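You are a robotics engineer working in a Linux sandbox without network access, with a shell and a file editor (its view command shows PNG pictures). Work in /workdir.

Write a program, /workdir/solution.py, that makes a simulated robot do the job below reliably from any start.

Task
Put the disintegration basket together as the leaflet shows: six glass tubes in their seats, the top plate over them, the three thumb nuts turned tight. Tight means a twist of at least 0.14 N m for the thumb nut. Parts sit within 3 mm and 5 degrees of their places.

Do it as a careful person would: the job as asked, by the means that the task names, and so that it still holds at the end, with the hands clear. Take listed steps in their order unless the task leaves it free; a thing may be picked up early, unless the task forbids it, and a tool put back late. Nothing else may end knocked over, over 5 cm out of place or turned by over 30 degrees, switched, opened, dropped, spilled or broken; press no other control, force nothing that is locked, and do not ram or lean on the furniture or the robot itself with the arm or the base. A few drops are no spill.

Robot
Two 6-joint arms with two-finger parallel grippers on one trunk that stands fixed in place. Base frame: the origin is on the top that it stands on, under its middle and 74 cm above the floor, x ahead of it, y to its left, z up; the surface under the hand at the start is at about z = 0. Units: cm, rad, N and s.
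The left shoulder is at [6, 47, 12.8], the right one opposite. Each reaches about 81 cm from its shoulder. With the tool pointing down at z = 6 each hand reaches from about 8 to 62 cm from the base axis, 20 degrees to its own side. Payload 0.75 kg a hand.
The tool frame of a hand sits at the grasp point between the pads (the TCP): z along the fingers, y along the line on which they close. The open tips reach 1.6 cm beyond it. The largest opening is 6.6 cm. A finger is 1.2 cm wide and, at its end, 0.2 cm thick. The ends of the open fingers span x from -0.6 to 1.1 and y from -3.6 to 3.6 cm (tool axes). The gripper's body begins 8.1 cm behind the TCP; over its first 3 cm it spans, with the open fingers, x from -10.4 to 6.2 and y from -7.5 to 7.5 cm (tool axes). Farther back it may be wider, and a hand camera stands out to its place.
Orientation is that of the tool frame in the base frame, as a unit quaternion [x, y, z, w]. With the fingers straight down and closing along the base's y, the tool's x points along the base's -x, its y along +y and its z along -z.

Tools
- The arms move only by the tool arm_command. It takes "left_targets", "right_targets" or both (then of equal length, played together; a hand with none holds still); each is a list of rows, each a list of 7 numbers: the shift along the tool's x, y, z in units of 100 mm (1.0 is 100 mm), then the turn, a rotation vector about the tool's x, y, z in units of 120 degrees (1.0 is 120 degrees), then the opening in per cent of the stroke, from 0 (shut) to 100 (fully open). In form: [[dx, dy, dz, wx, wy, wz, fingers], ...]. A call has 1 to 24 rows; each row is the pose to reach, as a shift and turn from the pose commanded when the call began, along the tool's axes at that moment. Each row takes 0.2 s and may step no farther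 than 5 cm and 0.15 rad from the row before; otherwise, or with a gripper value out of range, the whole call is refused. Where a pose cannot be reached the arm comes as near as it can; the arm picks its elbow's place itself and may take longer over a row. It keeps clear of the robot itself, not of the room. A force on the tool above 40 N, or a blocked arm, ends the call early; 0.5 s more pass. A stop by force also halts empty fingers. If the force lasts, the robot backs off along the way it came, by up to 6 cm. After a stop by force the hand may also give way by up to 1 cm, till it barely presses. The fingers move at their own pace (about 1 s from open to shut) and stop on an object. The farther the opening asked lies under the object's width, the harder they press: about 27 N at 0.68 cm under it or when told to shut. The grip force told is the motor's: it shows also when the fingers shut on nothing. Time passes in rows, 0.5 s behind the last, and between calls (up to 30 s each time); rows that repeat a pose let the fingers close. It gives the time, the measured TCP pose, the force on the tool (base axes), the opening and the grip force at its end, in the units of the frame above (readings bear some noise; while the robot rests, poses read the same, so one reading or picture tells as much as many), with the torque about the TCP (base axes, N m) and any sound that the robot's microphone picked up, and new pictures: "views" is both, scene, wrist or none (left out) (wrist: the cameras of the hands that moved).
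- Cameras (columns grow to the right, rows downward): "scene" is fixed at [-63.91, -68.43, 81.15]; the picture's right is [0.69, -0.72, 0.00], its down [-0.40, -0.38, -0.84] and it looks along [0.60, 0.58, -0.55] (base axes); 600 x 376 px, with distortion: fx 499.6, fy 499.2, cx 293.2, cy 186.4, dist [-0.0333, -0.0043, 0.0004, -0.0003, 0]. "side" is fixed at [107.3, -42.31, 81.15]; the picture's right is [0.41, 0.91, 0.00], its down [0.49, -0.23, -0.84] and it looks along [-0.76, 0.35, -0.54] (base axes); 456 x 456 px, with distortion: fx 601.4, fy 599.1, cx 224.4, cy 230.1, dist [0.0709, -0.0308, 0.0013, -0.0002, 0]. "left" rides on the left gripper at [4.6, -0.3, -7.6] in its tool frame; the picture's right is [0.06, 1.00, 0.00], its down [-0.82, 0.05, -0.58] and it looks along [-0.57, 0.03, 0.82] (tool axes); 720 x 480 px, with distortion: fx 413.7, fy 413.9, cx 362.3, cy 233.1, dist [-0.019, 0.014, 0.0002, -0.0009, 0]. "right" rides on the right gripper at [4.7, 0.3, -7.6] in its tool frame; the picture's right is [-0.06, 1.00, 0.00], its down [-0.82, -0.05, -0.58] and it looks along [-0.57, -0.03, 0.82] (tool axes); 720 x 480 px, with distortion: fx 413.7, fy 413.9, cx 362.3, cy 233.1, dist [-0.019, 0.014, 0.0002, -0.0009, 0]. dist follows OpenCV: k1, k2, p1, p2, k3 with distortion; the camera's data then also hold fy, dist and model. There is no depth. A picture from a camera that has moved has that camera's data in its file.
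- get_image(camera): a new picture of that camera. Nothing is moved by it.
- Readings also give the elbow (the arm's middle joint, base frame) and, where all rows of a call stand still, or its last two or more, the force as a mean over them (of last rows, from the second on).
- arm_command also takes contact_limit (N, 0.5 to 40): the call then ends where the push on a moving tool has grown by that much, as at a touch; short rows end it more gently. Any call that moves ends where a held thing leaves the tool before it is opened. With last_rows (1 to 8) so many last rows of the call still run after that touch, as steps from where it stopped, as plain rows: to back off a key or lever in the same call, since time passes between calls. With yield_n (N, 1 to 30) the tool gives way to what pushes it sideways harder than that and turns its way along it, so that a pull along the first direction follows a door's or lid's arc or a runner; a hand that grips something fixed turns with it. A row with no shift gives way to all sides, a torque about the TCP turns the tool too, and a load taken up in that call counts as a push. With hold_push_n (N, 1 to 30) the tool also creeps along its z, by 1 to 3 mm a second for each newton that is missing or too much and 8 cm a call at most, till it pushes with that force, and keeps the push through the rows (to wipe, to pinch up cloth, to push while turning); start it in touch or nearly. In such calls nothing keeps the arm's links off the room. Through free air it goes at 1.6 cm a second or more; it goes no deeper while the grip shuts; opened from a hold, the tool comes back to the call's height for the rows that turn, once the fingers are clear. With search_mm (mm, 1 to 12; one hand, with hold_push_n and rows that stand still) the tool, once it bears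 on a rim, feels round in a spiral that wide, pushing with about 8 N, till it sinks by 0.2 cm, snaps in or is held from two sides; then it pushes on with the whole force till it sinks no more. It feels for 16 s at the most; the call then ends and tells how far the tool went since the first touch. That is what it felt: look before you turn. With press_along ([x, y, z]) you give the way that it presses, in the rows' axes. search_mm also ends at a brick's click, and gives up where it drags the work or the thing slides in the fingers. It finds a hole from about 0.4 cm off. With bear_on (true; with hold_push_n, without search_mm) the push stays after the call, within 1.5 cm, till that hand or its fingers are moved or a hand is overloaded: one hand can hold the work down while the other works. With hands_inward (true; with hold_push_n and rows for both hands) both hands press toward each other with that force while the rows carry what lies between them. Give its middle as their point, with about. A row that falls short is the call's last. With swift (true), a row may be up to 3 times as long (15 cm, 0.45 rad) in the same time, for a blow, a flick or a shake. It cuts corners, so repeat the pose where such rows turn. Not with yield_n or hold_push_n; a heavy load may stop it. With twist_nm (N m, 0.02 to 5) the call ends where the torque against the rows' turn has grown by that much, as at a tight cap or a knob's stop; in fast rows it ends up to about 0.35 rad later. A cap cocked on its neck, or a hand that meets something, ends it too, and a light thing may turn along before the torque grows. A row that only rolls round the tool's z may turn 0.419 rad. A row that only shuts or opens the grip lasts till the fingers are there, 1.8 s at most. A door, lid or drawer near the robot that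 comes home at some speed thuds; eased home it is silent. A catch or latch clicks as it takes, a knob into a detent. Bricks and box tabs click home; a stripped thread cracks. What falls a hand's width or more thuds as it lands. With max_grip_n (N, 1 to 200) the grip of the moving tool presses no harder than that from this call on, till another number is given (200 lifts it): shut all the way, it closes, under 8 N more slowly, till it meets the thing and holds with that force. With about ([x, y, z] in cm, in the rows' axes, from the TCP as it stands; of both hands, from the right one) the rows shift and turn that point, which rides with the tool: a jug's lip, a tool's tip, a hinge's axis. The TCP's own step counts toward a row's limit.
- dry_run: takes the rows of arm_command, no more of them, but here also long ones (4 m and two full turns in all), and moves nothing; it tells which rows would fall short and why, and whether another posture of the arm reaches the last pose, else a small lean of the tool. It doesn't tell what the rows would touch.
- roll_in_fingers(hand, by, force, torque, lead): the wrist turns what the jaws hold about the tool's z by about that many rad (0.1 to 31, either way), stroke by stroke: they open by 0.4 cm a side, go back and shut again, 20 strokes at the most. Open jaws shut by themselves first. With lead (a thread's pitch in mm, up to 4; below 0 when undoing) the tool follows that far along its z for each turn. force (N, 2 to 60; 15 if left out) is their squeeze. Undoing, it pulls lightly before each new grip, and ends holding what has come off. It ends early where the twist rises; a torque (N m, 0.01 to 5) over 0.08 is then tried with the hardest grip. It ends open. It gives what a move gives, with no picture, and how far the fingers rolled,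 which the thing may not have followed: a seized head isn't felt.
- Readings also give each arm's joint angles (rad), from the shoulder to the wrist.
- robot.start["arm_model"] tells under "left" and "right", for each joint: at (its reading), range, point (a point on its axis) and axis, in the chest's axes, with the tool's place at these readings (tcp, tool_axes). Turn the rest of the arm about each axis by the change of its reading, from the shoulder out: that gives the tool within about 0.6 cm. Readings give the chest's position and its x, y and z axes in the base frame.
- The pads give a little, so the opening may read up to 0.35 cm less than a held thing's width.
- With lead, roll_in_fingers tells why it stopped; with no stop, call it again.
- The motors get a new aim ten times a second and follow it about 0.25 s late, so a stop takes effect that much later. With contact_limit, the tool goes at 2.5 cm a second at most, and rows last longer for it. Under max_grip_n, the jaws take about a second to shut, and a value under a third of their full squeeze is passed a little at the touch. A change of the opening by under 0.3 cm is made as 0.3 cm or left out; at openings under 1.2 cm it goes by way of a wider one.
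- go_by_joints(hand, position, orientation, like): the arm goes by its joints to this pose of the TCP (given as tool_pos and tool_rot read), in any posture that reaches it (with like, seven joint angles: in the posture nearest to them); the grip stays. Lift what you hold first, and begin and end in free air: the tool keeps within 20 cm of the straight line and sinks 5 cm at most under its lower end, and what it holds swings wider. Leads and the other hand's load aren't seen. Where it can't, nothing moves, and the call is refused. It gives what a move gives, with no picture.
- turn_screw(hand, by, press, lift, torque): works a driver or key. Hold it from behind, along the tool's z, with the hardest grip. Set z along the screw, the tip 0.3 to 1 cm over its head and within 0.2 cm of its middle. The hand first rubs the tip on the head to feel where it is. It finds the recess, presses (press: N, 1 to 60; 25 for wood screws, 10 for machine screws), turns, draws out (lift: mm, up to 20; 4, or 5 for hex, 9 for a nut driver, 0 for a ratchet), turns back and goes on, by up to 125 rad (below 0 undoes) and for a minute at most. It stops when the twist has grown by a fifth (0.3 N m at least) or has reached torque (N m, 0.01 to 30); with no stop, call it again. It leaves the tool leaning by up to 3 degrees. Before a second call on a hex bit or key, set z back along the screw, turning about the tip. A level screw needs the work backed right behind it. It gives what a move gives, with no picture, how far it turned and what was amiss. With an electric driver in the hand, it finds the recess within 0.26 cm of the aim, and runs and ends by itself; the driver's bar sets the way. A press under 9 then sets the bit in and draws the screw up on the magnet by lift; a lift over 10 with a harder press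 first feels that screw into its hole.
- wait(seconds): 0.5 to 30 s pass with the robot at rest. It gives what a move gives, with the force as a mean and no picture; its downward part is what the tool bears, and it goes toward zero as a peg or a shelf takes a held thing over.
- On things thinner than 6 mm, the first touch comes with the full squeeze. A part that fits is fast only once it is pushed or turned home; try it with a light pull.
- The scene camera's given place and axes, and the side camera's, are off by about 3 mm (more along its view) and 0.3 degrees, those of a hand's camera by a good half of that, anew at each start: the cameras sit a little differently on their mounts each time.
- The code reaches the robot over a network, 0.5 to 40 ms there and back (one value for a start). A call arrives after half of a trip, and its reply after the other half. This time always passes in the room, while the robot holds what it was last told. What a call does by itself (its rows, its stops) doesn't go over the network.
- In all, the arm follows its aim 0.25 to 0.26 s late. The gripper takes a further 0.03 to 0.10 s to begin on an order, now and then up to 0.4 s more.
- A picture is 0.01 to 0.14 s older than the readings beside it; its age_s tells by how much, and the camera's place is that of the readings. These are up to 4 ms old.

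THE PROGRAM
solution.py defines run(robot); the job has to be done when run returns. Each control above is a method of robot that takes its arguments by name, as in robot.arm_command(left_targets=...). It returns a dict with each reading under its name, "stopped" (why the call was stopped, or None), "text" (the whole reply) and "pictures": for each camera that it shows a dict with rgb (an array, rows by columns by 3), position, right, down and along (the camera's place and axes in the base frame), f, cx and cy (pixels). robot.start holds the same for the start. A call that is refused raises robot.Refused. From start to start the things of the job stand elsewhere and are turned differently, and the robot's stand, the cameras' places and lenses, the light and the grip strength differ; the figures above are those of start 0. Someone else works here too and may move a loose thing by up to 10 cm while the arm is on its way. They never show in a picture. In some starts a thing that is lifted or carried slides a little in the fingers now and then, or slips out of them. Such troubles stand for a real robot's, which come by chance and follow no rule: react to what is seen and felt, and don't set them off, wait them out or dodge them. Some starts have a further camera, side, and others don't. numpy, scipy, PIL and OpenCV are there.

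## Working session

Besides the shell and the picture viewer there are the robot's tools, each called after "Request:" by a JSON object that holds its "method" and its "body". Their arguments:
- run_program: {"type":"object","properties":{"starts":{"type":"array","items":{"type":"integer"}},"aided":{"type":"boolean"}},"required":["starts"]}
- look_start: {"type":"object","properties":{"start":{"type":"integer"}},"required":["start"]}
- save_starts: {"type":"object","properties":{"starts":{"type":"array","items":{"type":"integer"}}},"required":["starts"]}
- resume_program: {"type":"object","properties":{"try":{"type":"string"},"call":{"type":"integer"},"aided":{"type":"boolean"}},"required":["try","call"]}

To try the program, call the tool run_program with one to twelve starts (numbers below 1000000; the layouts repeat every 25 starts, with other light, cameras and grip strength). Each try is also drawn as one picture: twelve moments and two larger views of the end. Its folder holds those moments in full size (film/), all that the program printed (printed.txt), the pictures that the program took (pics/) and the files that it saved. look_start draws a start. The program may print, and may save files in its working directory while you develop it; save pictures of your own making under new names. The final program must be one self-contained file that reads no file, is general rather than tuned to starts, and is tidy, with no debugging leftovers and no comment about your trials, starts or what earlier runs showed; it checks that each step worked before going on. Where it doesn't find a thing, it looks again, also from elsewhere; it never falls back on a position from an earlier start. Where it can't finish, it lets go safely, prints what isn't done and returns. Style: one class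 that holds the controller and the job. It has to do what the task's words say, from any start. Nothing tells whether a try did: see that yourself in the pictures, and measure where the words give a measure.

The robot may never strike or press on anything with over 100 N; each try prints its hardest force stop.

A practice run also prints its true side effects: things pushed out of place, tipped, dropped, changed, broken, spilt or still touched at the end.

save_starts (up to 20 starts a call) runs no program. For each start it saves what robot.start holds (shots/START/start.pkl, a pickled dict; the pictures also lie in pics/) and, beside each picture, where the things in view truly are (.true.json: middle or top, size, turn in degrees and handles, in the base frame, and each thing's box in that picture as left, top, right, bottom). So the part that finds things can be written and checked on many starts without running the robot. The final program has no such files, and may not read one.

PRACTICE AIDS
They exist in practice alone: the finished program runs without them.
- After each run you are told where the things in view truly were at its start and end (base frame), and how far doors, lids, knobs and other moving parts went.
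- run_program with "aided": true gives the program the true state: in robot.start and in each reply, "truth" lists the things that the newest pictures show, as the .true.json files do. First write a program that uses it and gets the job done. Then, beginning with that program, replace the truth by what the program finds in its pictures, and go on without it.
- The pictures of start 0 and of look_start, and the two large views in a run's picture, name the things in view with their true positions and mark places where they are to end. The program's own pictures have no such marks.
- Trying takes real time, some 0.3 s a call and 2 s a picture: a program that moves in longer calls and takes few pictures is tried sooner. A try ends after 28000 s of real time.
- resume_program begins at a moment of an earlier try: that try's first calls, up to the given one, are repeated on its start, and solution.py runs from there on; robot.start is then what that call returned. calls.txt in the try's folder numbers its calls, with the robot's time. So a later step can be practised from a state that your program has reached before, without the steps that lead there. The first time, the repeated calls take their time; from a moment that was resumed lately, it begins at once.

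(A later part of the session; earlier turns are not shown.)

Request:
{"method": "run_program", "body": {"starts": [128,130,131,132,134,136,137,138,140,145,146,148], "aided": false}}

```text
start 128: the program ran to its end; ended at 1986 s after 1423 calls; force stops 0; side effects: none; picture: runs/053_start128/film.png
truly, at the start (base frame, cm): basket frame middle [19.6, -3.2, 4.6], turned 69.0 degrees; basket tube middle [9.2, 33.1, 3.9], turned -176.0 degrees; basket tube middle [13.9, 28.8, 4.7], turned -149.0 degrees; basket tube middle [13.5, 15.1, 3.9], turned 3.0 degrees; basket tube middle [21.7, 14.9, 3.9], turned 108.0 degrees; basket tube middle [18.2, 21.9, 4.7], turned -73.0 degrees; basket tube middle [12.3, 20.0, 4.7], turned 2.0 degrees; basket top plate middle [18.6, -21.1, 3.2], turned -83.0 degrees; thumb nut middle [9.0, -28.6, 1.4], turned 36.0 degrees; thumb nut middle [9.6, -17.4, 1.4], turned -44.0 degrees; thumb nut middle [19.3, -34.7, 1.4], turned -52.0 degrees; basket leaflet middle [43.8, 1.7, 13.3], turned -104.0 degrees; top plate holder middle [15.3, -26.0, 0.4], turned -91.0 degrees; basket tube holder middle [18.0, 27.2, 1.0], turned -91.0 degrees; lens wipe box middle [59.0, -51.0, 3.5], turned -97.0 degrees
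truly, at the end (base frame, cm): basket frame middle [16.0, -0.5, 4.6], turned -163.0 degrees; basket tube middle [13.2, -1.3, 4.3], turned -26.0 degrees; basket tube middle [15.3, -3.2, 4.3], turned 88.0 degrees; basket tube middle [13.9, 1.5, 4.3], turned 68.0 degrees; basket tube middle [16.7, 2.4, 4.3], turned -38.0 degrees; basket tube middle [18.8, 0.4, 4.3], turned 81.0 degrees; basket tube middle [18.1, -2.4, 4.3], turned 134.0 degrees; basket top plate middle [16.0, -0.5, 9.8], turned 77.0 degrees; thumb nut middle [12.2, 0.5, 8.8], turned -152.0 degrees; thumb nut middle [18.8, 2.4, 8.8], turned 88.0 degrees; thumb nut middle [17.2, -4.2, 8.8], turned -47.0 degrees; basket tube holder middle [18.0, 27.2, 1.0], turned -91.0 degrees; top plate holder middle [15.3, -26.0, 0.4], turned -91.0 degrees; basket leaflet middle [43.8, 1.7, 13.3], turned -104.0 degrees
Looking again: a tube does not stand in its seat
Looking again: a tube does not stand in its seat
Looking again: the nut is not where it was
Nut 2 bears a twist of 0.23 N m.
Nut 1 bears a twist of 0.23 N m.
Nut 3 bears a twist of 0.22 N m.
Nut 1 bears a twist of 0.22 N m.
Nut 2 bears a twist of 0.23 N m.
The basket is put together.

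start 130: the program ran to its end; ended at 1665 s after 1206 calls; force stops 0; side effects: none; picture: runs/053_start130/film.png
truly, at the start (base frame, cm): basket frame middle [23.4, 9.4, 4.6], turned 9.0 degrees; basket tube middle [8.7, 34.3, 3.9], turned 3.0 degrees; basket tube middle [23.2, 38.6, 3.9], turned 110.0 degrees; basket tube middle [20.2, 26.7, 4.7], turned -80.0 degrees; basket tube middle [22.8, 31.7, 4.7], turned -134.0 degrees; basket tube middle [21.7, 18.4, 3.9], turned -9.0 degrees; basket tube middle [8.4, 28.3, 1.2], turned -86.0 degrees; basket top plate middle [22.6, -11.8, 3.2], turned -94.0 degrees; thumb nut middle [10.7, -34.4, 0.6], turned 105.0 degrees; thumb nut middle [13.2, -19.0, 1.4], turned 102.0 degrees; thumb nut middle [21.2, -23.7, 1.4], turned -97.0 degrees; basket leaflet middle [45.0, 7.5, 13.3], turned -99.0 degrees; basket tube holder middle [20.0, 28.5, 1.0], turned -90.0 degrees; top plate holder middle [17.7, -19.8, 0.4], turned -97.0 degrees; label tape roll middle [64.0, 54.0, 1.0], turned -90.0 degrees
truly, at the end (base frame, cm): basket frame middle [18.0, 0.9, 4.6], turned -163.0 degrees; basket tube middle [20.2, -1.0, 4.3], turned 136.0 degrees; basket tube middle [20.8, 1.8, 4.3], turned -105.0 degrees; basket tube middle [15.3, 0.1, 4.3], turned 136.0 degrees; basket tube middle [15.9, 2.9, 4.3], turned -23.0 degrees; basket tube middle [18.7, 3.8, 4.3], turned 71.0 degrees; basket tube middle [17.4, -1.9, 4.3], turned 26.0 degrees; basket top plate middle [18.0, 0.9, 9.9], turned 77.0 degrees; thumb nut middle [19.2, -2.8, 8.8], turned 101.0 degrees; thumb nut middle [14.2, 1.8, 8.8], turned -20.0 degrees; thumb nut middle [20.7, 3.8, 8.8], turned 24.0 degrees; basket tube holder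 middle [20.0, 28.5, 1.0], turned -90.0 degrees; top plate holder middle [17.7, -19.8, 0.4], turned -97.0 degrees; basket leaflet middle [45.0, 7.5, 13.3], turned -99.0 degrees
Nut 2 bears a twist of 0.23 N m.
Nut 1 bears a twist of 0.23 N m.
Nut 3 bears a twist of 0.22 N m.
Nut 1 bears a twist of 0.22 N m.
Nut 2 bears a twist of 0.24 N m.
The basket is put together.

start 131: the program ran to its end; ended at 1960 s after 1370 calls; force stops 0; side effects: none; picture: runs/053_start131/film.png
truly, at the start (base frame, cm): basket frame middle [15.1, 5.2, 4.6], turned -17.0 degrees; basket tube middle [4.3, 26.8, 3.9], turned -127.0 degrees; basket tube middle [3.4, 17.7, 1.2], turned 90.0 degrees; basket tube middle [13.1, 18.0, 4.7], turned -93.0 degrees; basket tube middle [18.1, 36.4, 1.2], turned -4.0 degrees; basket tube middle [17.2, 22.4, 4.7], turned -117.0 degrees; basket tube middle [18.7, 17.7, 4.7], turned -93.0 degrees; basket top plate middle [13.8, -18.8, 3.2], turned -60.0 degrees; thumb nut middle [5.3, -30.6, 0.6], turned -127.0 degrees; thumb nut middle [14.9, -36.4, 0.6], turned 82.0 degrees; thumb nut middle [19.4, -32.6, 1.4], turned -87.0 degrees; basket leaflet middle [43.8, 1.8, 13.3], turned -108.0 degrees; basket tube holder middle [15.4, 23.7, 1.0], turned -93.0 degrees; top plate holder middle [15.0, -25.5, 0.4], turned -90.0 degrees; label tape roll middle [59.0, 49.0, 1.0], turned -90.0 degrees
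truly, at the end (base frame, cm): basket frame middle [17.4, 2.3, 4.6], turned 12.0 degrees; basket tube middle [18.3, 5.0, 4.3], turned -54.0 degrees; basket tube middle [15.5, 4.5, 4.3], turned 142.0 degrees; basket tube middle [14.6, 1.7, 4.3], turned -178.0 degrees; basket tube middle [16.5, -0.5, 4.3], turned 5.0 degrees; basket tube middle [19.3, 0.1, 4.3], turned -26.0 degrees; basket tube middle [20.3, 2.9, 4.3], turned 28.0 degrees; basket top plate middle [17.4, 2.3, 9.9], turned 12.0 degrees; thumb nut middle [14.5, -0.3, 8.8], turned 105.0 degrees; thumb nut middle [16.6, 6.2, 8.8], turned -122.0 degrees; thumb nut middle [21.2, 1.1, 8.8], turned -22.0 degrees; top plate holder middle [15.0, -25.5, 0.4], turned -90.0 degrees; basket tube holder middle [15.4, 23.7, 1.0], turned -93.0 degrees; basket leaflet middle [43.8, 1.8, 13.3], turned -108.0 degrees
Looking again: the plate is not where it was
Nut 2 bears a twist of 0.23 N m.
Nut 1 bears a twist of 0.22 N m.
Nut 3 bears a twist of 0.22 N m.
Nut 1 bears a twist of 0.22 N m.
Nut 2 bears a twist of 0.22 N m.
The basket is put together.

start 132: the program ran to its end; ended at 1718 s after 1217 calls; force stops 0; side effects: none; picture: runs/053_start132/film.png
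truly, at the start (base frame, cm): basket frame middle [17.5, 10.3, 4.6], turned 93.0 degrees; basket tube middle [17.5, 38.3, 3.9], turned 176.0 degrees; basket tube middle [15.2, 18.3, 3.9], turned -162.0 degrees; basket tube middle [17.0, 26.7, 4.7], turned -42.0 degrees; basket tube middle [26.9, 39.2, 3.9], turned -146.0 degrees; basket tube middle [25.7, 30.3, 4.7], turned -124.0 degrees; basket tube middle [25.2, 17.8, 3.9], turned 85.0 degrees; basket top plate middle [26.9, -18.1, 3.2], turned -88.0 degrees; thumb nut middle [7.8, -28.5, 0.6], turned -35.0 degrees; thumb nut middle [11.5, -13.5, 0.6], turned 25.0 degrees; thumb nut middle [24.7, -29.7, 1.4], turned -1.0 degrees; basket leaflet middle [43.3, 11.1, 13.3], turned -84.0 degrees; basket tube holder middle [20.0, 28.5, 1.0], turned -90.0 degrees; top plate holder middle [20.9, -24.3, 0.4], turned -97.0 degrees
truly, at the end (base frame, cm): basket frame middle [15.3, 2.7, 4.6], turned 138.0 degrees; basket tube middle [12.5, 1.8, 4.3], turned 119.0 degrees; basket tube middle [14.7, -0.1, 4.3], turned 134.0 degrees; basket tube middle [13.2, 4.6, 4.3], turned 3.0 degrees; basket tube middle [15.9, 5.5, 4.3], turned -111.0 degrees; basket tube middle [18.0, 3.6, 4.3], turned -141.0 degrees; basket tube middle [17.4, 0.8, 4.3], turned 23.0 degrees; basket top plate middle [15.3, 2.7, 9.9], turned 18.0 degrees; thumb nut middle [12.7, -0.2, 8.8], turned -165.0 degrees; thumb nut middle [14.1, 6.5, 8.8], turned 33.0 degrees; thumb nut middle [19.2, 1.9, 8.8], turned 74.0 degrees; basket tube holder middle [20.0, 28.5, 1.0], turned -90.0 degrees; top plate holder middle [20.9, -24.3, 0.4], turned -97.0 degrees; basket leaflet middle [43.3, 11.1, 13.3], turned -84.0 degrees
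Nut 2 bears a twist of 0.25 N m.
Nut 1 bears a twist of 0.24 N m.
Nut 3 bears a twist of 0.22 N m.
Nut 1 bears a twist of 0.22 N m.
Nut 2 bears a twist of 0.23 N m.
The basket is put together.

start 134: the program ran to its end; ended at 2014 s after 1441 calls; force stops 0; side effects: none; picture: runs/053_start134/film.png
truly, at the start (base frame, cm): basket frame middle [25.0, -1.0, 4.6], turned 107.0 degrees; basket tube middle [8.7, 29.3, 3.9], turned 51.0 degrees; basket tube middle [21.4, 18.5, 4.7], turned -120.0 degrees; basket tube middle [18.0, 12.7, 4.7], turned -90.0 degrees; basket tube middle [31.4, 26.0, 1.2], turned -88.0 degrees; basket tube middle [8.6, 20.4, 1.3], turned 90.0 degrees; basket tube middle [23.2, 8.4, 3.9], turned -127.0 degrees; basket top plate middle [25.2, -21.0, 3.2], turned 26.0 degrees; thumb nut middle [17.0, -37.5, 1.4], turned 100.0 degrees; thumb nut middle [23.3, -38.1, 1.4], turned -49.0 degrees; thumb nut middle [16.6, -26.8, 1.4], turned 146.0 degrees; basket leaflet middle [44.5, -3.9, 13.3], turned -93.0 degrees; basket tube holder middle [20.0, 18.5, 1.0], turned -90.0 degrees; top plate holder middle [20.8, -29.8, 0.4], turned -83.0 degrees
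truly, at the end (base frame, cm): basket frame middle [17.2, -2.0, 4.6], turned -179.0 degrees; basket tube middle [14.3, -2.0, 4.3], turned 41.0 degrees; basket tube middle [20.1, -1.9, 4.3], turned -139.0 degrees; basket tube middle [15.7, 0.5, 4.3], turned 95.0 degrees; basket tube middle [15.8, -4.5, 4.3], turned -145.0 degrees; basket tube middle [18.6, 0.6, 4.3], turned 110.0 degrees; basket tube middle [18.7, -4.4, 4.3], turned -159.0 degrees; basket top plate middle [17.2, -2.0, 9.9], turned -179.0 degrees; thumb nut middle [13.8, 0.0, 8.8], turned -16.0 degrees; thumb nut middle [17.3, -5.9, 8.8], turned -18.0 degrees; thumb nut middle [20.6, 0.1, 8.8], turned -160.0 degrees; top plate holder middle [20.8, -29.8, 0.4], turned -83.0 degrees; basket tube holder middle [20.0, 18.5, 1.0], turned -90.0 degrees; basket leaflet middle [44.5, -3.9, 13.3], turned -93.0 degrees
Looking again: a nut does not sit on its stud
Nut 2 bears a twist of 0.23 N m.
Nut 1 bears a twist of 0.23 N m.
Nut 3 bears a twist of 0.23 N m.
Nut 1 bears a twist of 0.22 N m.
Nut 2 bears a twist of 0.24 N m.
The basket is put together.

start 136: the program ran to its end; ended at 1744 s after 1229 calls; force stops 0; side effects: none; picture: runs/053_start136/film.png
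truly, at the start (base frame, cm): basket frame middle [24.3, -7.2, 4.6], turned 33.0 degrees; basket tube middle [13.7, 32.5, 3.9], turned 142.0 degrees; basket tube middle [23.5, 18.7, 4.7], turned 87.0 degrees; basket tube middle [9.3, 18.1, 1.2], turned -88.0 degrees; basket tube middle [29.5, 31.6, 1.3], turned 132.0 degrees; basket tube middle [14.0, 9.0, 3.9], turned -18.0 degrees; basket tube middle [27.0, 8.1, 3.9], turned 50.0 degrees; basket top plate middle [17.2, -24.9, 3.2], turned 171.0 degrees; thumb nut middle [10.8, -33.7, 0.6], turned -167.0 degrees; thumb nut middle [23.7, -39.7, 1.4], turned -27.0 degrees; thumb nut middle [26.1, -34.1, 1.4], turned 152.0 degrees; basket leaflet middle [43.5, -11.4, 13.3], turned -94.0 degrees; basket tube holder middle [20.5, 20.7, 1.0], turned -90.0 degrees; top plate holder middle [20.0, -30.5, 0.4], turned -90.0 degrees
truly, at the end (base frame, cm): basket frame middle [16.3, 1.1, 4.6], turned 140.0 degrees; basket tube middle [14.1, 2.9, 4.3], turned -121.0 degrees; basket tube middle [19.0, 2.0, 4.3], turned -117.0 degrees; basket tube middle [13.6, 0.1, 4.3], turned 124.0 degrees; basket tube middle [15.8, -1.8, 4.3], turned 95.0 degrees; basket tube middle [18.5, -0.8, 4.3], turned 28.0 degrees; basket tube middle [16.8, 3.9, 4.3], turned -123.0 degrees; basket top plate middle [16.3, 1.1, 9.9], turned -100.0 degrees; thumb nut middle [15.0, 4.8, 8.8], turned -29.0 degrees; thumb nut middle [13.7, -1.9, 8.8], turned -58.0 degrees; thumb nut middle [20.2, 0.4, 8.8], turned -152.0 degrees; top plate holder middle [20.0, -30.5, 0.4], turned -90.0 degrees; basket tube holder middle [20.5, 20.7, 1.0], turned -90.0 degrees; basket leaflet middle [43.5, -11.4, 13.3], turned -94.0 degrees
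Nut 2 bears a twist of 0.22 N m.
Nut 1 bears a twist of 0.26 N m.
Looking again: the nut is not where it was
Nut 3 bears a twist of 0.23 N m.
Nut 1 bears a twist of 0.22 N m.
Nut 2 bears a twist of 0.22 N m.
The basket is put together.

start 137: the program ran to its end; ended at 2281 s after 1654 calls; force stops 0; side effects: none; picture: runs/053_start137/film.png
truly, at the start (base frame, cm): basket frame middle [14.7, -4.6, 4.6], turned -72.0 degrees; basket tube middle [9.1, 25.3, 3.9], turned 177.0 degrees; basket tube middle [8.3, 17.0, 1.3], turned 94.0 degrees; basket tube middle [23.8, 7.6, 3.9], turned 75.0 degrees; basket tube middle [14.3, 20.4, 4.7], turned -43.0 degrees; basket tube middle [23.6, 18.5, 4.7], turned -90.0 degrees; basket tube middle [18.8, 32.7, 1.2], turned 0.0 degrees; basket top plate middle [12.6, -28.9, 3.1], turned 127.0 degrees; thumb nut middle [17.6, -39.9, 1.4], turned 121.0 degrees; thumb nut middle [23.4, -28.0, 1.4], turned 55.0 degrees; thumb nut middle [26.8, -36.8, 1.4], turned 174.0 degrees; basket leaflet middle [47.9, -12.6, 13.3], turned -71.0 degrees; basket tube holder middle [20.0, 18.5, 1.0], turned -90.0 degrees; top plate holder middle [20.6, -31.3, 0.4], turned -72.0 degrees
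truly, at the end (base frame, cm): basket frame middle [19.1, -1.6, 4.6], turned 59.0 degrees; basket tube middle [20.5, -4.1, 4.3], turned 37.0 degrees; basket tube middle [16.2, -1.6, 4.3], turned -165.0 degrees; basket tube middle [22.0, -1.6, 4.3], turned 102.0 degrees; basket tube middle [17.7, 0.9, 4.3], turned -57.0 degrees; basket tube middle [20.6, 0.9, 4.3], turned -44.0 degrees; basket tube middle [17.6, -4.0, 4.3], turned 160.0 degrees; basket top plate middle [19.1, -1.6, 9.8], turned -61.0 degrees; thumb nut middle [15.7, 0.4, 8.8], turned 40.0 degrees; thumb nut middle [22.5, 0.4, 8.8], turned 156.0 degrees; thumb nut middle [19.1, -5.5, 8.8], turned -169.0 degrees; top plate holder middle [20.6, -31.3, 0.4], turned -72.0 degrees; basket tube holder middle [20.0, 18.5, 1.0], turned -90.0 degrees; basket leaflet middle [47.9, -12.6, 13.3], turned -71.0 degrees
Looking again: the tube is not where it was
Looking again: the tube is not where it was
Looking again: the tube is not where it was
Looking again: the tube is not where it was
Looking again: the plate is not where it was
Nut 2 bears a twist of 0.23 N m.
Nut 1 bears a twist of 0.24 N m.
Looking again: a nut does not sit on its stud
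Nut 3 bears a twist of 0.23 N m.
Nut 1 bears a twist of 0.24 N m.
Nut 2 bears a twist of 0.23 N m.
The basket is put together.

start 138: the program ran to its end; ended at 1696 s after 1240 calls; force stops 0; side effects: none; picture: runs/053_start138/film.png
truly, at the start (base frame, cm): basket frame middle [19.7, -2.7, 4.6], turned -165.0 degrees; basket tube middle [3.2, 31.0, 3.9], turned -141.0 degrees; basket tube middle [10.7, 12.5, 3.9], turned 58.0 degrees; basket tube middle [18.6, 17.8, 4.7], turned 126.0 degrees; basket tube middle [18.6, 29.3, 4.7], turned -90.0 degrees; basket tube middle [20.6, 34.4, 3.9], turned -120.0 degrees; basket tube middle [21.3, 13.3, 3.9], turned -164.0 degrees; basket top plate middle [10.9, -18.8, 3.2], turned 177.0 degrees; thumb nut middle [8.2, -33.8, 1.4], turned -69.0 degrees; thumb nut middle [17.8, -35.2, 1.4], turned 57.0 degrees; thumb nut middle [14.4, -26.8, 1.4], turned -134.0 degrees; basket leaflet middle [41.6, -3.2, 13.3], turned -96.0 degrees; top plate holder middle [14.0, -26.4, 0.4], turned -89.0 degrees; basket tube holder middle [15.0, 23.5, 1.0], turned -90.0 degrees
truly, at the end (base frame, cm): basket frame middle [18.1, -2.4, 4.6], turned -63.0 degrees; basket tube middle [16.5, -4.8, 4.3], turned -67.0 degrees; basket tube middle [15.2, -2.2, 4.3], turned -173.0 degrees; basket tube middle [16.8, 0.2, 4.3], turned -78.0 degrees; basket tube middle [21.0, -2.5, 4.3], turned 49.0 degrees; basket tube middle [19.4, -5.0, 4.3], turned 143.0 degrees; basket tube middle [19.7, 0.0, 4.3], turned 33.0 degrees; basket top plate middle [18.1, -2.4, 9.8], turned -63.0 degrees; thumb nut middle [14.8, -0.2, 8.8], turned 111.0 degrees; thumb nut middle [17.9, -6.3, 8.8], turned 78.0 degrees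; thumb nut middle [21.7, -0.6, 8.8], turned -57.0 degrees; top plate holder middle [14.0, -26.4, 0.4], turned -89.0 degrees; basket tube holder middle [15.0, 23.6, 1.0], turned -90.0 degrees; basket leaflet middle [41.6, -3.2, 13.3], turned -96.0 degrees
Nut 2 bears a twist of 0.23 N m.
Nut 1 bears a twist of 0.28 N m.
Nut 3 bears a twist of 0.26 N m.
Nut 1 bears a twist of 0.28 N m.
Nut 2 bears a twist of 0.25 N m.
The basket is put together.

start 140: the program ran to its end; ended at 1791 s after 1298 calls; force stops 0; side effects: none; picture: runs/053_start140/film.png
truly, at the start (base frame, cm): basket frame middle [16.9, 3.6, 4.6], turned 100.0 degrees; basket tube middle [19.2, 32.1, 2.1], turned 122.0 degrees; basket tube middle [15.9, 18.0, 3.9], turned -106.0 degrees; basket tube middle [15.1, 24.2, 4.7], turned -62.0 degrees; basket tube middle [25.7, 29.9, 2.0], turned 70.0 degrees; basket tube middle [23.6, 25.7, 4.7], turned 107.0 degrees; basket tube middle [23.0, 14.5, 1.2], turned 177.0 degrees; basket top plate middle [18.0, -12.2, 3.2], turned -6.0 degrees; thumb nut middle [17.8, -34.4, 0.6], turned 81.0 degrees; thumb nut middle [25.8, -18.5, 1.4], turned -122.0 degrees; thumb nut middle [26.3, -30.8, 0.6], turned -139.0 degrees; basket tube holder middle [20.0, 28.5, 1.0], turned -90.0 degrees; basket leaflet middle [47.7, -1.1, 13.3], turned -99.0 degrees; top plate holder middle [21.6, -17.8, 0.4], turned -104.0 degrees
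truly, at the end (base frame, cm): basket frame middle [16.0, 1.2, 4.6], turned 138.0 degrees; basket tube middle [13.3, 0.3, 4.3], turned -134.0 degrees; basket tube middle [15.4, -1.6, 4.3], turned -74.0 degrees; basket tube middle [18.8, 2.2, 4.3], turned 96.0 degrees; basket tube middle [13.9, 3.2, 4.3], turned 135.0 degrees; basket tube middle [18.2, -0.7, 4.3], turned -168.0 degrees; basket tube middle [16.6, 4.1, 4.3], turned -92.0 degrees; basket top plate middle [16.0, 1.2, 9.8], turned 18.0 degrees; thumb nut middle [14.8, 5.0, 8.8], turned -34.0 degrees; thumb nut middle [19.9, 0.4, 8.8], turned -63.0 degrees; thumb nut middle [13.4, -1.7, 8.8], turned -161.0 degrees; basket tube holder middle [20.0, 28.5, 1.0], turned -90.0 degrees; top plate holder middle [21.6, -17.8, 0.4], turned -104.0 degrees
Looking again: stopped in row 8 (left hand): the held thing left the tool; the commanded pose is now the measured one
Nut 2 bears a twist of 0.23 N m.
Nut 1 bears a twist of 0.24 N m.
Nut 3 bears a twist of 0.23 N m.
Nut 1 bears a twist of 0.24 N m.
Nut 2 bears a twist of 0.23 N m.
The basket is put together.

start 145: the program ran to its end; ended at 1685 s after 1194 calls; force stops 0; side effects: none; picture: runs/053_start145/film.png
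truly, at the start (base frame, cm): basket frame middle [20.0, 2.4, 4.6], turned 53.0 degrees; basket tube middle [2.3, 34.1, 3.9], turned -66.0 degrees; basket tube middle [16.8, 18.5, 4.7], turned 99.0 degrees; basket tube middle [11.2, 14.9, 4.7], turned 3.0 degrees; basket tube middle [4.3, 22.0, 1.2], turned -96.0 degrees; basket tube middle [26.5, 22.9, 1.2], turned -95.0 degrees; basket tube middle [16.8, 26.3, 4.7], turned -92.0 degrees; basket top plate middle [9.3, -15.5, 3.2], turned -149.0 degrees; thumb nut middle [2.7, -29.2, 0.6], turned 180.0 degrees; thumb nut middle [14.6, -36.3, 0.6], turned -99.0 degrees; thumb nut middle [15.5, -28.8, 1.4], turned -93.0 degrees; basket leaflet middle [44.2, 4.0, 13.3], turned -94.0 degrees; basket tube holder middle [15.1, 22.1, 1.0], turned -95.0 degrees; top plate holder middle [11.7, -25.1, 0.4], turned -93.0 degrees
truly, at the end (base frame, cm): basket frame middle [20.8, 0.9, 4.6], turned 175.0 degrees; basket tube middle [21.9, -1.7, 4.3], turned -97.0 degrees; basket tube middle [23.7, 0.7, 4.3], turned 90.0 degrees; basket tube middle [19.6, 3.6, 4.3], turned 136.0 degrees; basket tube middle [17.9, 1.2, 4.3], turned 102.0 degrees; basket tube middle [19.1, -1.4, 4.3], turned -95.0 degrees; basket tube middle [22.4, 3.3, 4.3], turned -57.0 degrees; basket top plate middle [20.8, 1.0, 9.9], turned -65.0 degrees; thumb nut middle [20.4, -3.0, 8.8], turned 86.0 degrees; thumb nut middle [17.5, 3.2, 8.8], turned 107.0 degrees; thumb nut middle [24.3, 2.6, 8.8], turned 13.0 degrees; top plate holder middle [11.7, -25.1, 0.4], turned -93.0 degrees; basket tube holder middle [15.1, 22.1, 1.0], turned -95.0 degrees; basket leaflet middle [44.2, 4.0, 13.3], turned -94.0 degrees
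Nut 2 bears a twist of 0.23 N m.
Nut 1 bears a twist of 0.23 N m.
Nut 3 bears a twist of 0.24 N m.
Nut 1 bears a twist of 0.23 N m.
Nut 2 bears a twist of 0.24 N m.
The basket is put together.

start 146: the program ran to its end; ended at 1965 s after 1413 calls; force stops 0; side effects: none; picture: runs/053_start146/film.png
truly, at the start (base frame, cm): basket frame middle [25.0, -9.6, 4.6], turned -119.0 degrees; basket tube middle [13.7, 31.7, 1.2], turned -168.0 degrees; basket tube middle [9.9, 6.1, 1.3], turned 123.0 degrees; basket tube middle [18.0, 12.7, 4.7], turned -90.0 degrees; basket tube middle [30.9, 29.4, 1.2], turned -61.0 degrees; basket tube middle [23.6, 18.5, 4.7], turned -90.0 degrees; basket tube middle [30.9, 14.3, 1.3], turned 90.0 degrees; basket top plate middle [26.8, -23.7, 3.2], turned 12.0 degrees; thumb nut middle [10.8, -33.9, 0.6], turned -134.0 degrees; thumb nut middle [22.0, -36.7, 1.4], turned -88.0 degrees; thumb nut middle [17.0, -27.7, 1.4], turned -24.0 degrees; basket leaflet middle [44.7, 2.7, 13.3], turned -91.0 degrees; basket tube holder middle [20.0, 18.5, 1.0], turned -90.0 degrees; top plate holder middle [21.4, -29.3, 0.4], turned -88.0 degrees
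truly, at the end (base frame, cm): basket frame middle [18.2, -2.5, 4.6], turned 74.0 degrees; basket tube middle [20.2, -4.5, 4.3], turned -43.0 degrees; basket tube middle [17.4, -5.2, 4.3], turned -57.0 degrees; basket tube middle [19.0, 0.3, 4.3], turned -4.0 degrees; basket tube middle [21.0, -1.8, 4.3], turned 55.0 degrees; basket tube middle [16.2, -0.4, 4.3], turned 25.0 degrees; basket tube middle [15.4, -3.2, 4.3], turned -84.0 degrees; basket top plate middle [18.2, -2.5, 9.8], turned -166.0 degrees; thumb nut middle [19.2, -6.3, 8.8], turned 151.0 degrees; thumb nut middle [21.0, 0.3, 8.8], turned 66.0 degrees; thumb nut middle [14.4, -1.4, 8.8], turned -147.0 degrees; top plate holder middle [21.4, -29.3, 0.4], turned -88.0 degrees; basket tube holder middle [20.0, 18.5, 1.0], turned -90.0 degrees; basket leaflet middle [44.7, 2.7, 13.3], turned -91.0 degrees
Nut 2 bears a twist of 0.23 N m.
Looking again: the nut is not seen in the fingers
Nut 1 bears a twist of 0.23 N m.
Nut 3 bears a twist of 0.24 N m.
Nut 1 bears a twist of 0.23 N m.
Nut 2 bears a twist of 0.23 N m.
The basket is put together.

start 148: the program ran to its end; ended at 1904 s after 1378 calls; force stops 0; side effects: none; picture: runs/053_start148/film.png
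truly, at the start (base frame, cm): basket frame middle [15.6, -5.1, 4.6], turned 20.0 degrees; basket tube middle [-8.9, 26.3, 1.3], turned -180.0 degrees; basket tube middle [4.8, 21.4, 1.3], turned -80.0 degrees; basket tube middle [16.1, 17.9, 4.7], turned -78.0 degrees; basket tube middle [18.6, 29.3, 4.7], turned -90.0 degrees; basket tube middle [20.9, 22.8, 4.7], turned 85.0 degrees; basket tube middle [19.5, 12.5, 3.9], turned 45.0 degrees; basket top plate middle [19.8, -19.4, 3.2], turned -28.0 degrees; thumb nut middle [1.7, -29.2, 0.6], turned 130.0 degrees; thumb nut middle [10.4, -19.3, 1.4], turned -119.0 degrees; thumb nut middle [15.4, -31.4, 1.4], turned 36.0 degrees; basket leaflet middle [39.0, 9.4, 13.3], turned -91.0 degrees; basket tube holder middle [15.0, 23.5, 1.0], turned -90.0 degrees; top plate holder middle [15.1, -26.6, 0.4], turned -93.0 degrees; lens wipe box middle [59.0, -51.0, 3.5], turned -97.0 degrees
truly, at the end (base frame, cm): basket frame middle [16.2, -0.8, 4.6], turned 180.0 degrees; basket tube middle [17.6, -3.3, 4.3], turned 168.0 degrees; basket tube middle [13.3, -0.7, 4.3], turned 9.0 degrees; basket tube middle [19.1, -0.8, 4.3], turned -36.0 degrees; basket tube middle [14.7, -3.2, 4.3], turned 41.0 degrees; basket tube middle [14.8, 1.8, 4.3], turned 178.0 degrees; basket tube middle [17.7, 1.7, 4.3], turned 103.0 degrees; basket top plate middle [16.2, -0.8, 9.8], turned 180.0 degrees; thumb nut middle [12.8, 1.2, 8.8], turned -44.0 degrees; thumb nut middle [16.2, -4.7, 8.8], turned -167.0 degrees; thumb nut middle [19.6, 1.2, 8.8], turned 80.0 degrees; top plate holder middle [15.1, -26.6, 0.4], turned -93.0 degrees; basket tube holder middle [15.0, 23.5, 1.0], turned -90.0 degrees; basket leaflet middle [39.0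, 9.4, 13.3], turned -91.0 degrees
Looking again: stopped in row 8 (left hand): the held thing left the tool; the commanded pose is now the measured one
Nut 2 bears a twist of 0.22 N m.
Nut 1 bears a twist of 0.25 N m.
Nut 3 bears a twist of 0.23 N m.
Nut 1 bears a twist of 0.26 N m.
Nut 2 bears a twist of 0.24 N m.
The basket is put together.
```

```bash
cd /workdir; cmp solution.py bak/solution_053.py && echo "solution.py = tested file"; ls runs/053_start128 runs/053_start128/film
python3 - <<'E'
import numpy as np
R={128:((16.0,-.5,-163),[(13.2,-1.3),(15.3,-3.2),(13.9,1.5),(16.7,2.4),(18.8,.4),(18.1,-2.4)],(16.0,-.5,77),[(12.2,.5),(18.8,2.4),(17.2,-4.2)]),
130:((18,.9,-163),[(20.2,-1),(20.8,1.8),(15.3,.1),(15.9,2.9),(18.7,3.8),(17.4,-1.9)],(18,.9,77),[(19.2,-2.8),(14.2,1.8),(20.7,3.8)]),
131:((17.4,2.3,12),[(18.3,5),(15.5,4.5),(14.6,1.7),(16.5,-.5),(19.3,.1),(20.3,2.9)],(17.4,2.3,12),[(14.5,-.3),(16.6,6.2),(21.2,1.1)]),
132:((15.3,2.7,138),[(12.5,1.8),(14.7,-.1),(13.2,4.6),(15.9,5.5),(18,3.6),(17.4,.8)],(15.3,2.7,18),[(12.7,-.2),(14.1,6.5),(19.2,1.9)]),
134:((17.2,-2,-179),[(14.3,-2),(20.1,-1.9),(15.7,.5),(15.8,-4.5),(18.6,.6),(18.7,-4.4)],(17.2,-2,-179),[(13.8,0),(17.3,-5.9),(20.6,.1)]),
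136:((16.3,1.1,140),[(14.1,2.9),(19,2),(13.6,.1),(15.8,-1.8),(18.5,-.8),(16.8,3.9)],(16.3,1.1,-100),[(15,4.8),(13.7,-1.9),(20.2,.4)]),
137:((19.1,-1.6,59),[(20.5,-4.1),(16.2,-1.6),(22,-1.6),(17.7,.9),(20.6,.9),(17.6,-4)],(19.1,-1.6,-61),[(15.7,.4),(22.5,.4),(19.1,-5.5)]),
138:((18.1,-2.4,-63),[(16.5,-4.8),(15.2,-2.2),(16.8,.2),(21,-2.5),(19.4,-5),(19.7,0)],(18.1,-2.4,-63),[(14.8,-.2),(17.9,-6.3),(21.7,-.6)]),
140:((16,1.2,138),[(13.3,.3),(15.4,-1.6),(18.8,2.2),(13.9,3.2),(18.2,-.7),(16.6,4.1)],(16,1.2,18),[(14.8,5),(19.9,.4),(13.4,-1.7)]),
145:((20.8,.9,175),[(21.9,-1.7),(23.7,.7),(19.6,3.6),(17.9,1.2),(19.1,-1.4),(22.4,3.3)],(20.8,1.0,-65),[(20.4,-3),(17.5,3.2),(24.3,2.6)]),
146:((18.2,-2.5,74),[(20.2,-4.5),(17.4,-5.2),(19,.3),(21,-1.8),(16.2,-.4),(15.4,-3.2)],(18.2,-2.5,-166),[(19.2,-6.3),(21,.3),(14.4,-1.4)]),
148:((16.2,-.8,180),[(17.6,-3.3),(13.3,-.7),(19.1,-.8),(14.7,-3.2),(14.8,1.8),(17.7,1.7)],(16.2,-.8,180),[(12.8,1.2),(16.2,-4.7),(19.6,1.2)])}
for s,(f,T,p,N) in R.items():
    def worst(P,r,angs):
        a=np.radians(f[2]+np.array(angs)); Q=np.c_[f[0]+r*np.cos(a),f[1]+r*np.sin(a)]
        return 10*np.linalg.norm(Q[:,None]-np.array(P),axis=2).min(1).max()
    print(s,'tubes %.1f mm  nuts %.1f mm  plate %.1f mm %d deg'%(worst(T,2.88,range(0,360,60)),worst(N,3.95,(90,210,330)),10*np.hypot(p[0]-f[0],p[1]-f[1]),(p[2]-f[2]+60)%120-60))
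E
python3 - <<'E'
import cv2,glob,numpy as np
ims=[]
for d in sorted(glob.glob('/workdir/runs/053_start*')):
    im=cv2.imread(d+'/film.png')[600:1000,0:640]; im=cv2.resize(im,None,fx=.75,fy=.75,interpolation=cv2.INTER_AREA); cv2.putText(im,d[-3:],(6,24),0,.8,(0,255,255),2); ims.append(im)
cv2.imwrite('/workdir/v/ends053.png',np.vstack([np.hstack(ims[k:k+3]) for k in range(0,12,3)]))
E
```

```text
solution.py = tested file
runs/053_start128:
calls.txt
film
film.png
pics
printed.txt
solution.py

runs/053_start128/film:
00_0s.png
01_51s.png
02_106s.png
03_196s.png
04_300s.png
05_471s.png
06_683s.png
07_845s.png
08_1043s.png
09_1357s.png
10_1668s.png
11_1986s.png
128 tubes 1.2 mm  nuts 1.2 mm  plate 0.0 mm 0 deg
130 tubes 1.1 mm  nuts 0.9 mm  plate 0.0 mm 0 deg
131 tubes 0.8 mm  nuts 0.6 mm  plate 0.0 mm 0 deg
132 tubes 0.6 mm  nuts 0.6 mm  plate 0.0 mm 0 deg
134 tubes 0.8 mm  nuts 1.0 mm  plate 0.0 mm 0 deg
136 tubes 0.9 mm  nuts 0.7 mm  plate 0.0 mm 0 deg
137 tubes 0.7 mm  nuts 1.0 mm  plate 0.0 mm 0 deg
138 tubes 0.6 mm  nuts 0.8 mm  plate 0.0 mm 0 deg
140 tubes 1.3 mm  nuts 0.6 mm  plate 0.0 mm 0 deg
145 tubes 1.2 mm  nuts 0.9 mm  plate 1.0 mm 0 deg
146 tubes 0.7 mm  nuts 0.7 mm  plate 0.0 mm 0 deg
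148 tubes 1.1 mm  nuts 0.5 mm  plate 0.0 mm 0 deg
```

View /workdir/v/ends053.png

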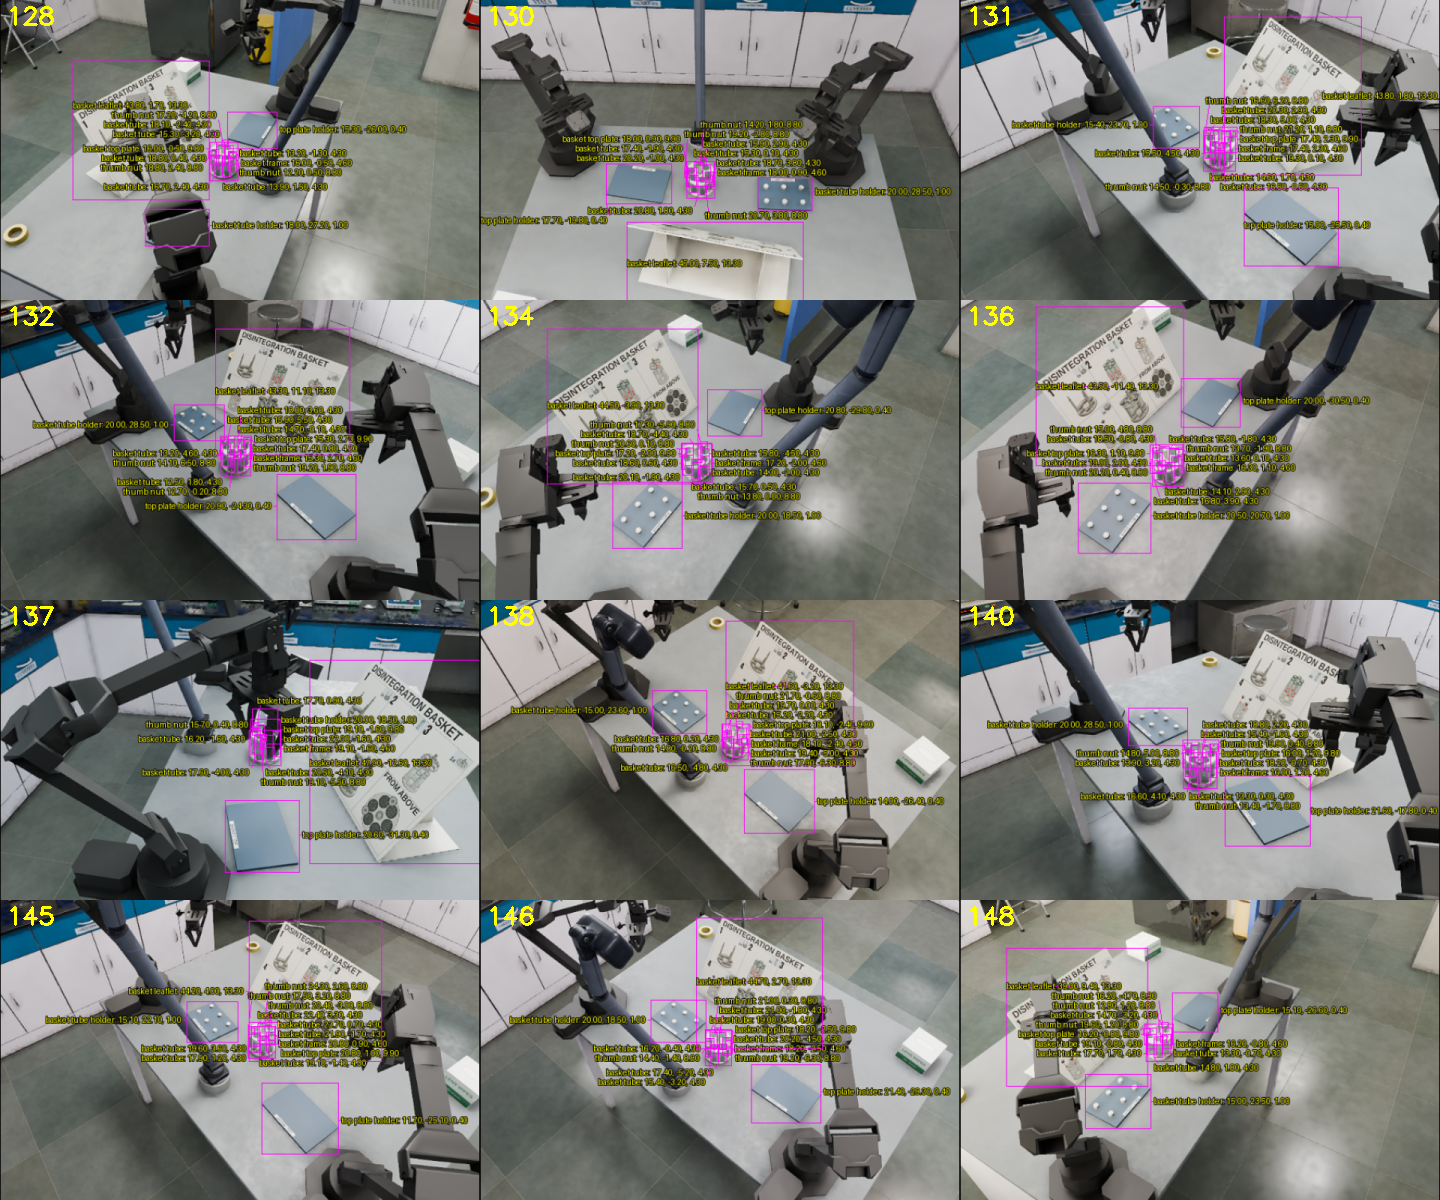

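```bash
cd /workdir; for s in 140 148; do echo == $s; grep -a -n -i -B2 -A2 "left the tool\|stopped" runs/053_start$s/calls.txt | cut -c1-200 | head -14; done; head -3 runs/053_start140/calls.txt | cut -c1-200; grep -a -l -i "thud\|crack" runs/053_start*/calls.txt; grep -a -c "Looking again" runs/053_start*/printed.txt; grep -a -h "bears" runs/053_start*/printed.txt | awk '{print $7}' | sort | uniq -c
python3 - <<'E'
import cv2,numpy as np
ims=[cv2.imread(f'/workdir/runs/053_start{s}/film.png')[:400] for s in (140,148,146)]
for im,s in zip(ims,(140,148,146)): cv2.putText(im,str(s),(60,24),0,.8,(0,255,255),2)
cv2.imwrite('/workdir/v/a.png',np.vstack(ims))
E
```

```text
== 140
== 148
1 2.4 s arm_command
2 3.1 s go_by_joints
3 5.8 s arm_command
runs/053_start128/printed.txt:3
runs/053_start130/printed.txt:0
runs/053_start131/printed.txt:1
runs/053_start132/printed.txt:0
runs/053_start134/printed.txt:1
runs/053_start136/printed.txt:1
runs/053_start137/printed.txt:6
runs/053_start138/printed.txt:0
runs/053_start140/printed.txt:1
runs/053_start145/printed.txt:0
runs/053_start146/printed.txt:1
runs/053_start148/printed.txt:1
     15 0.22
     26 0.23
     11 0.24
      3 0.25
      3 0.26
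      2 0.28
```

View /workdir/v/a.png

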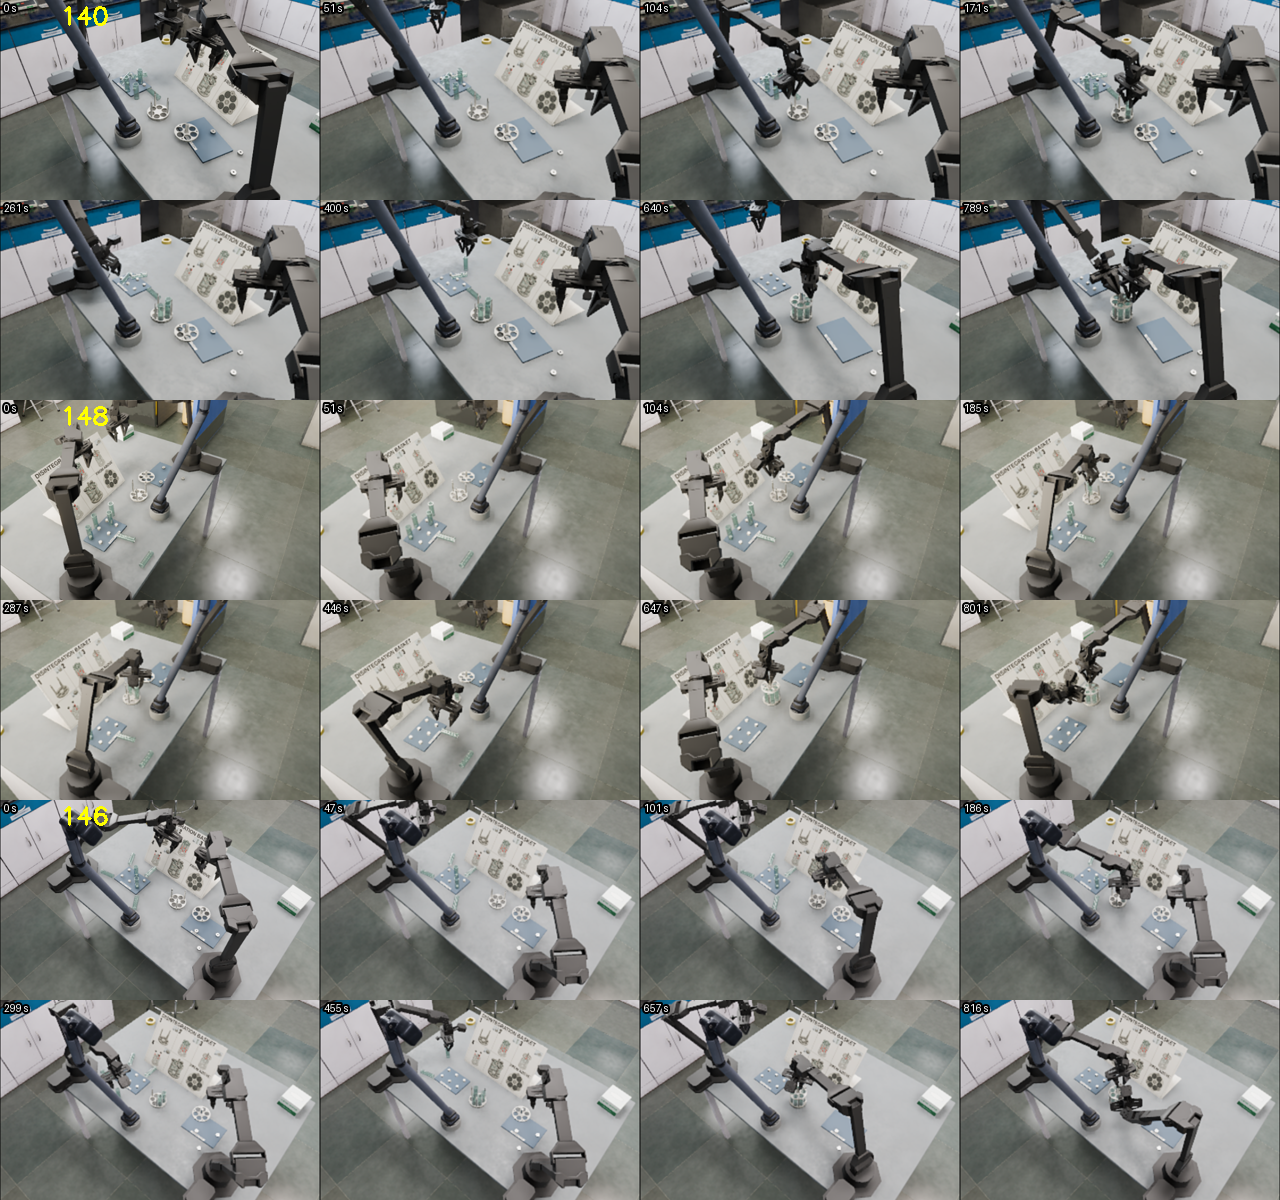

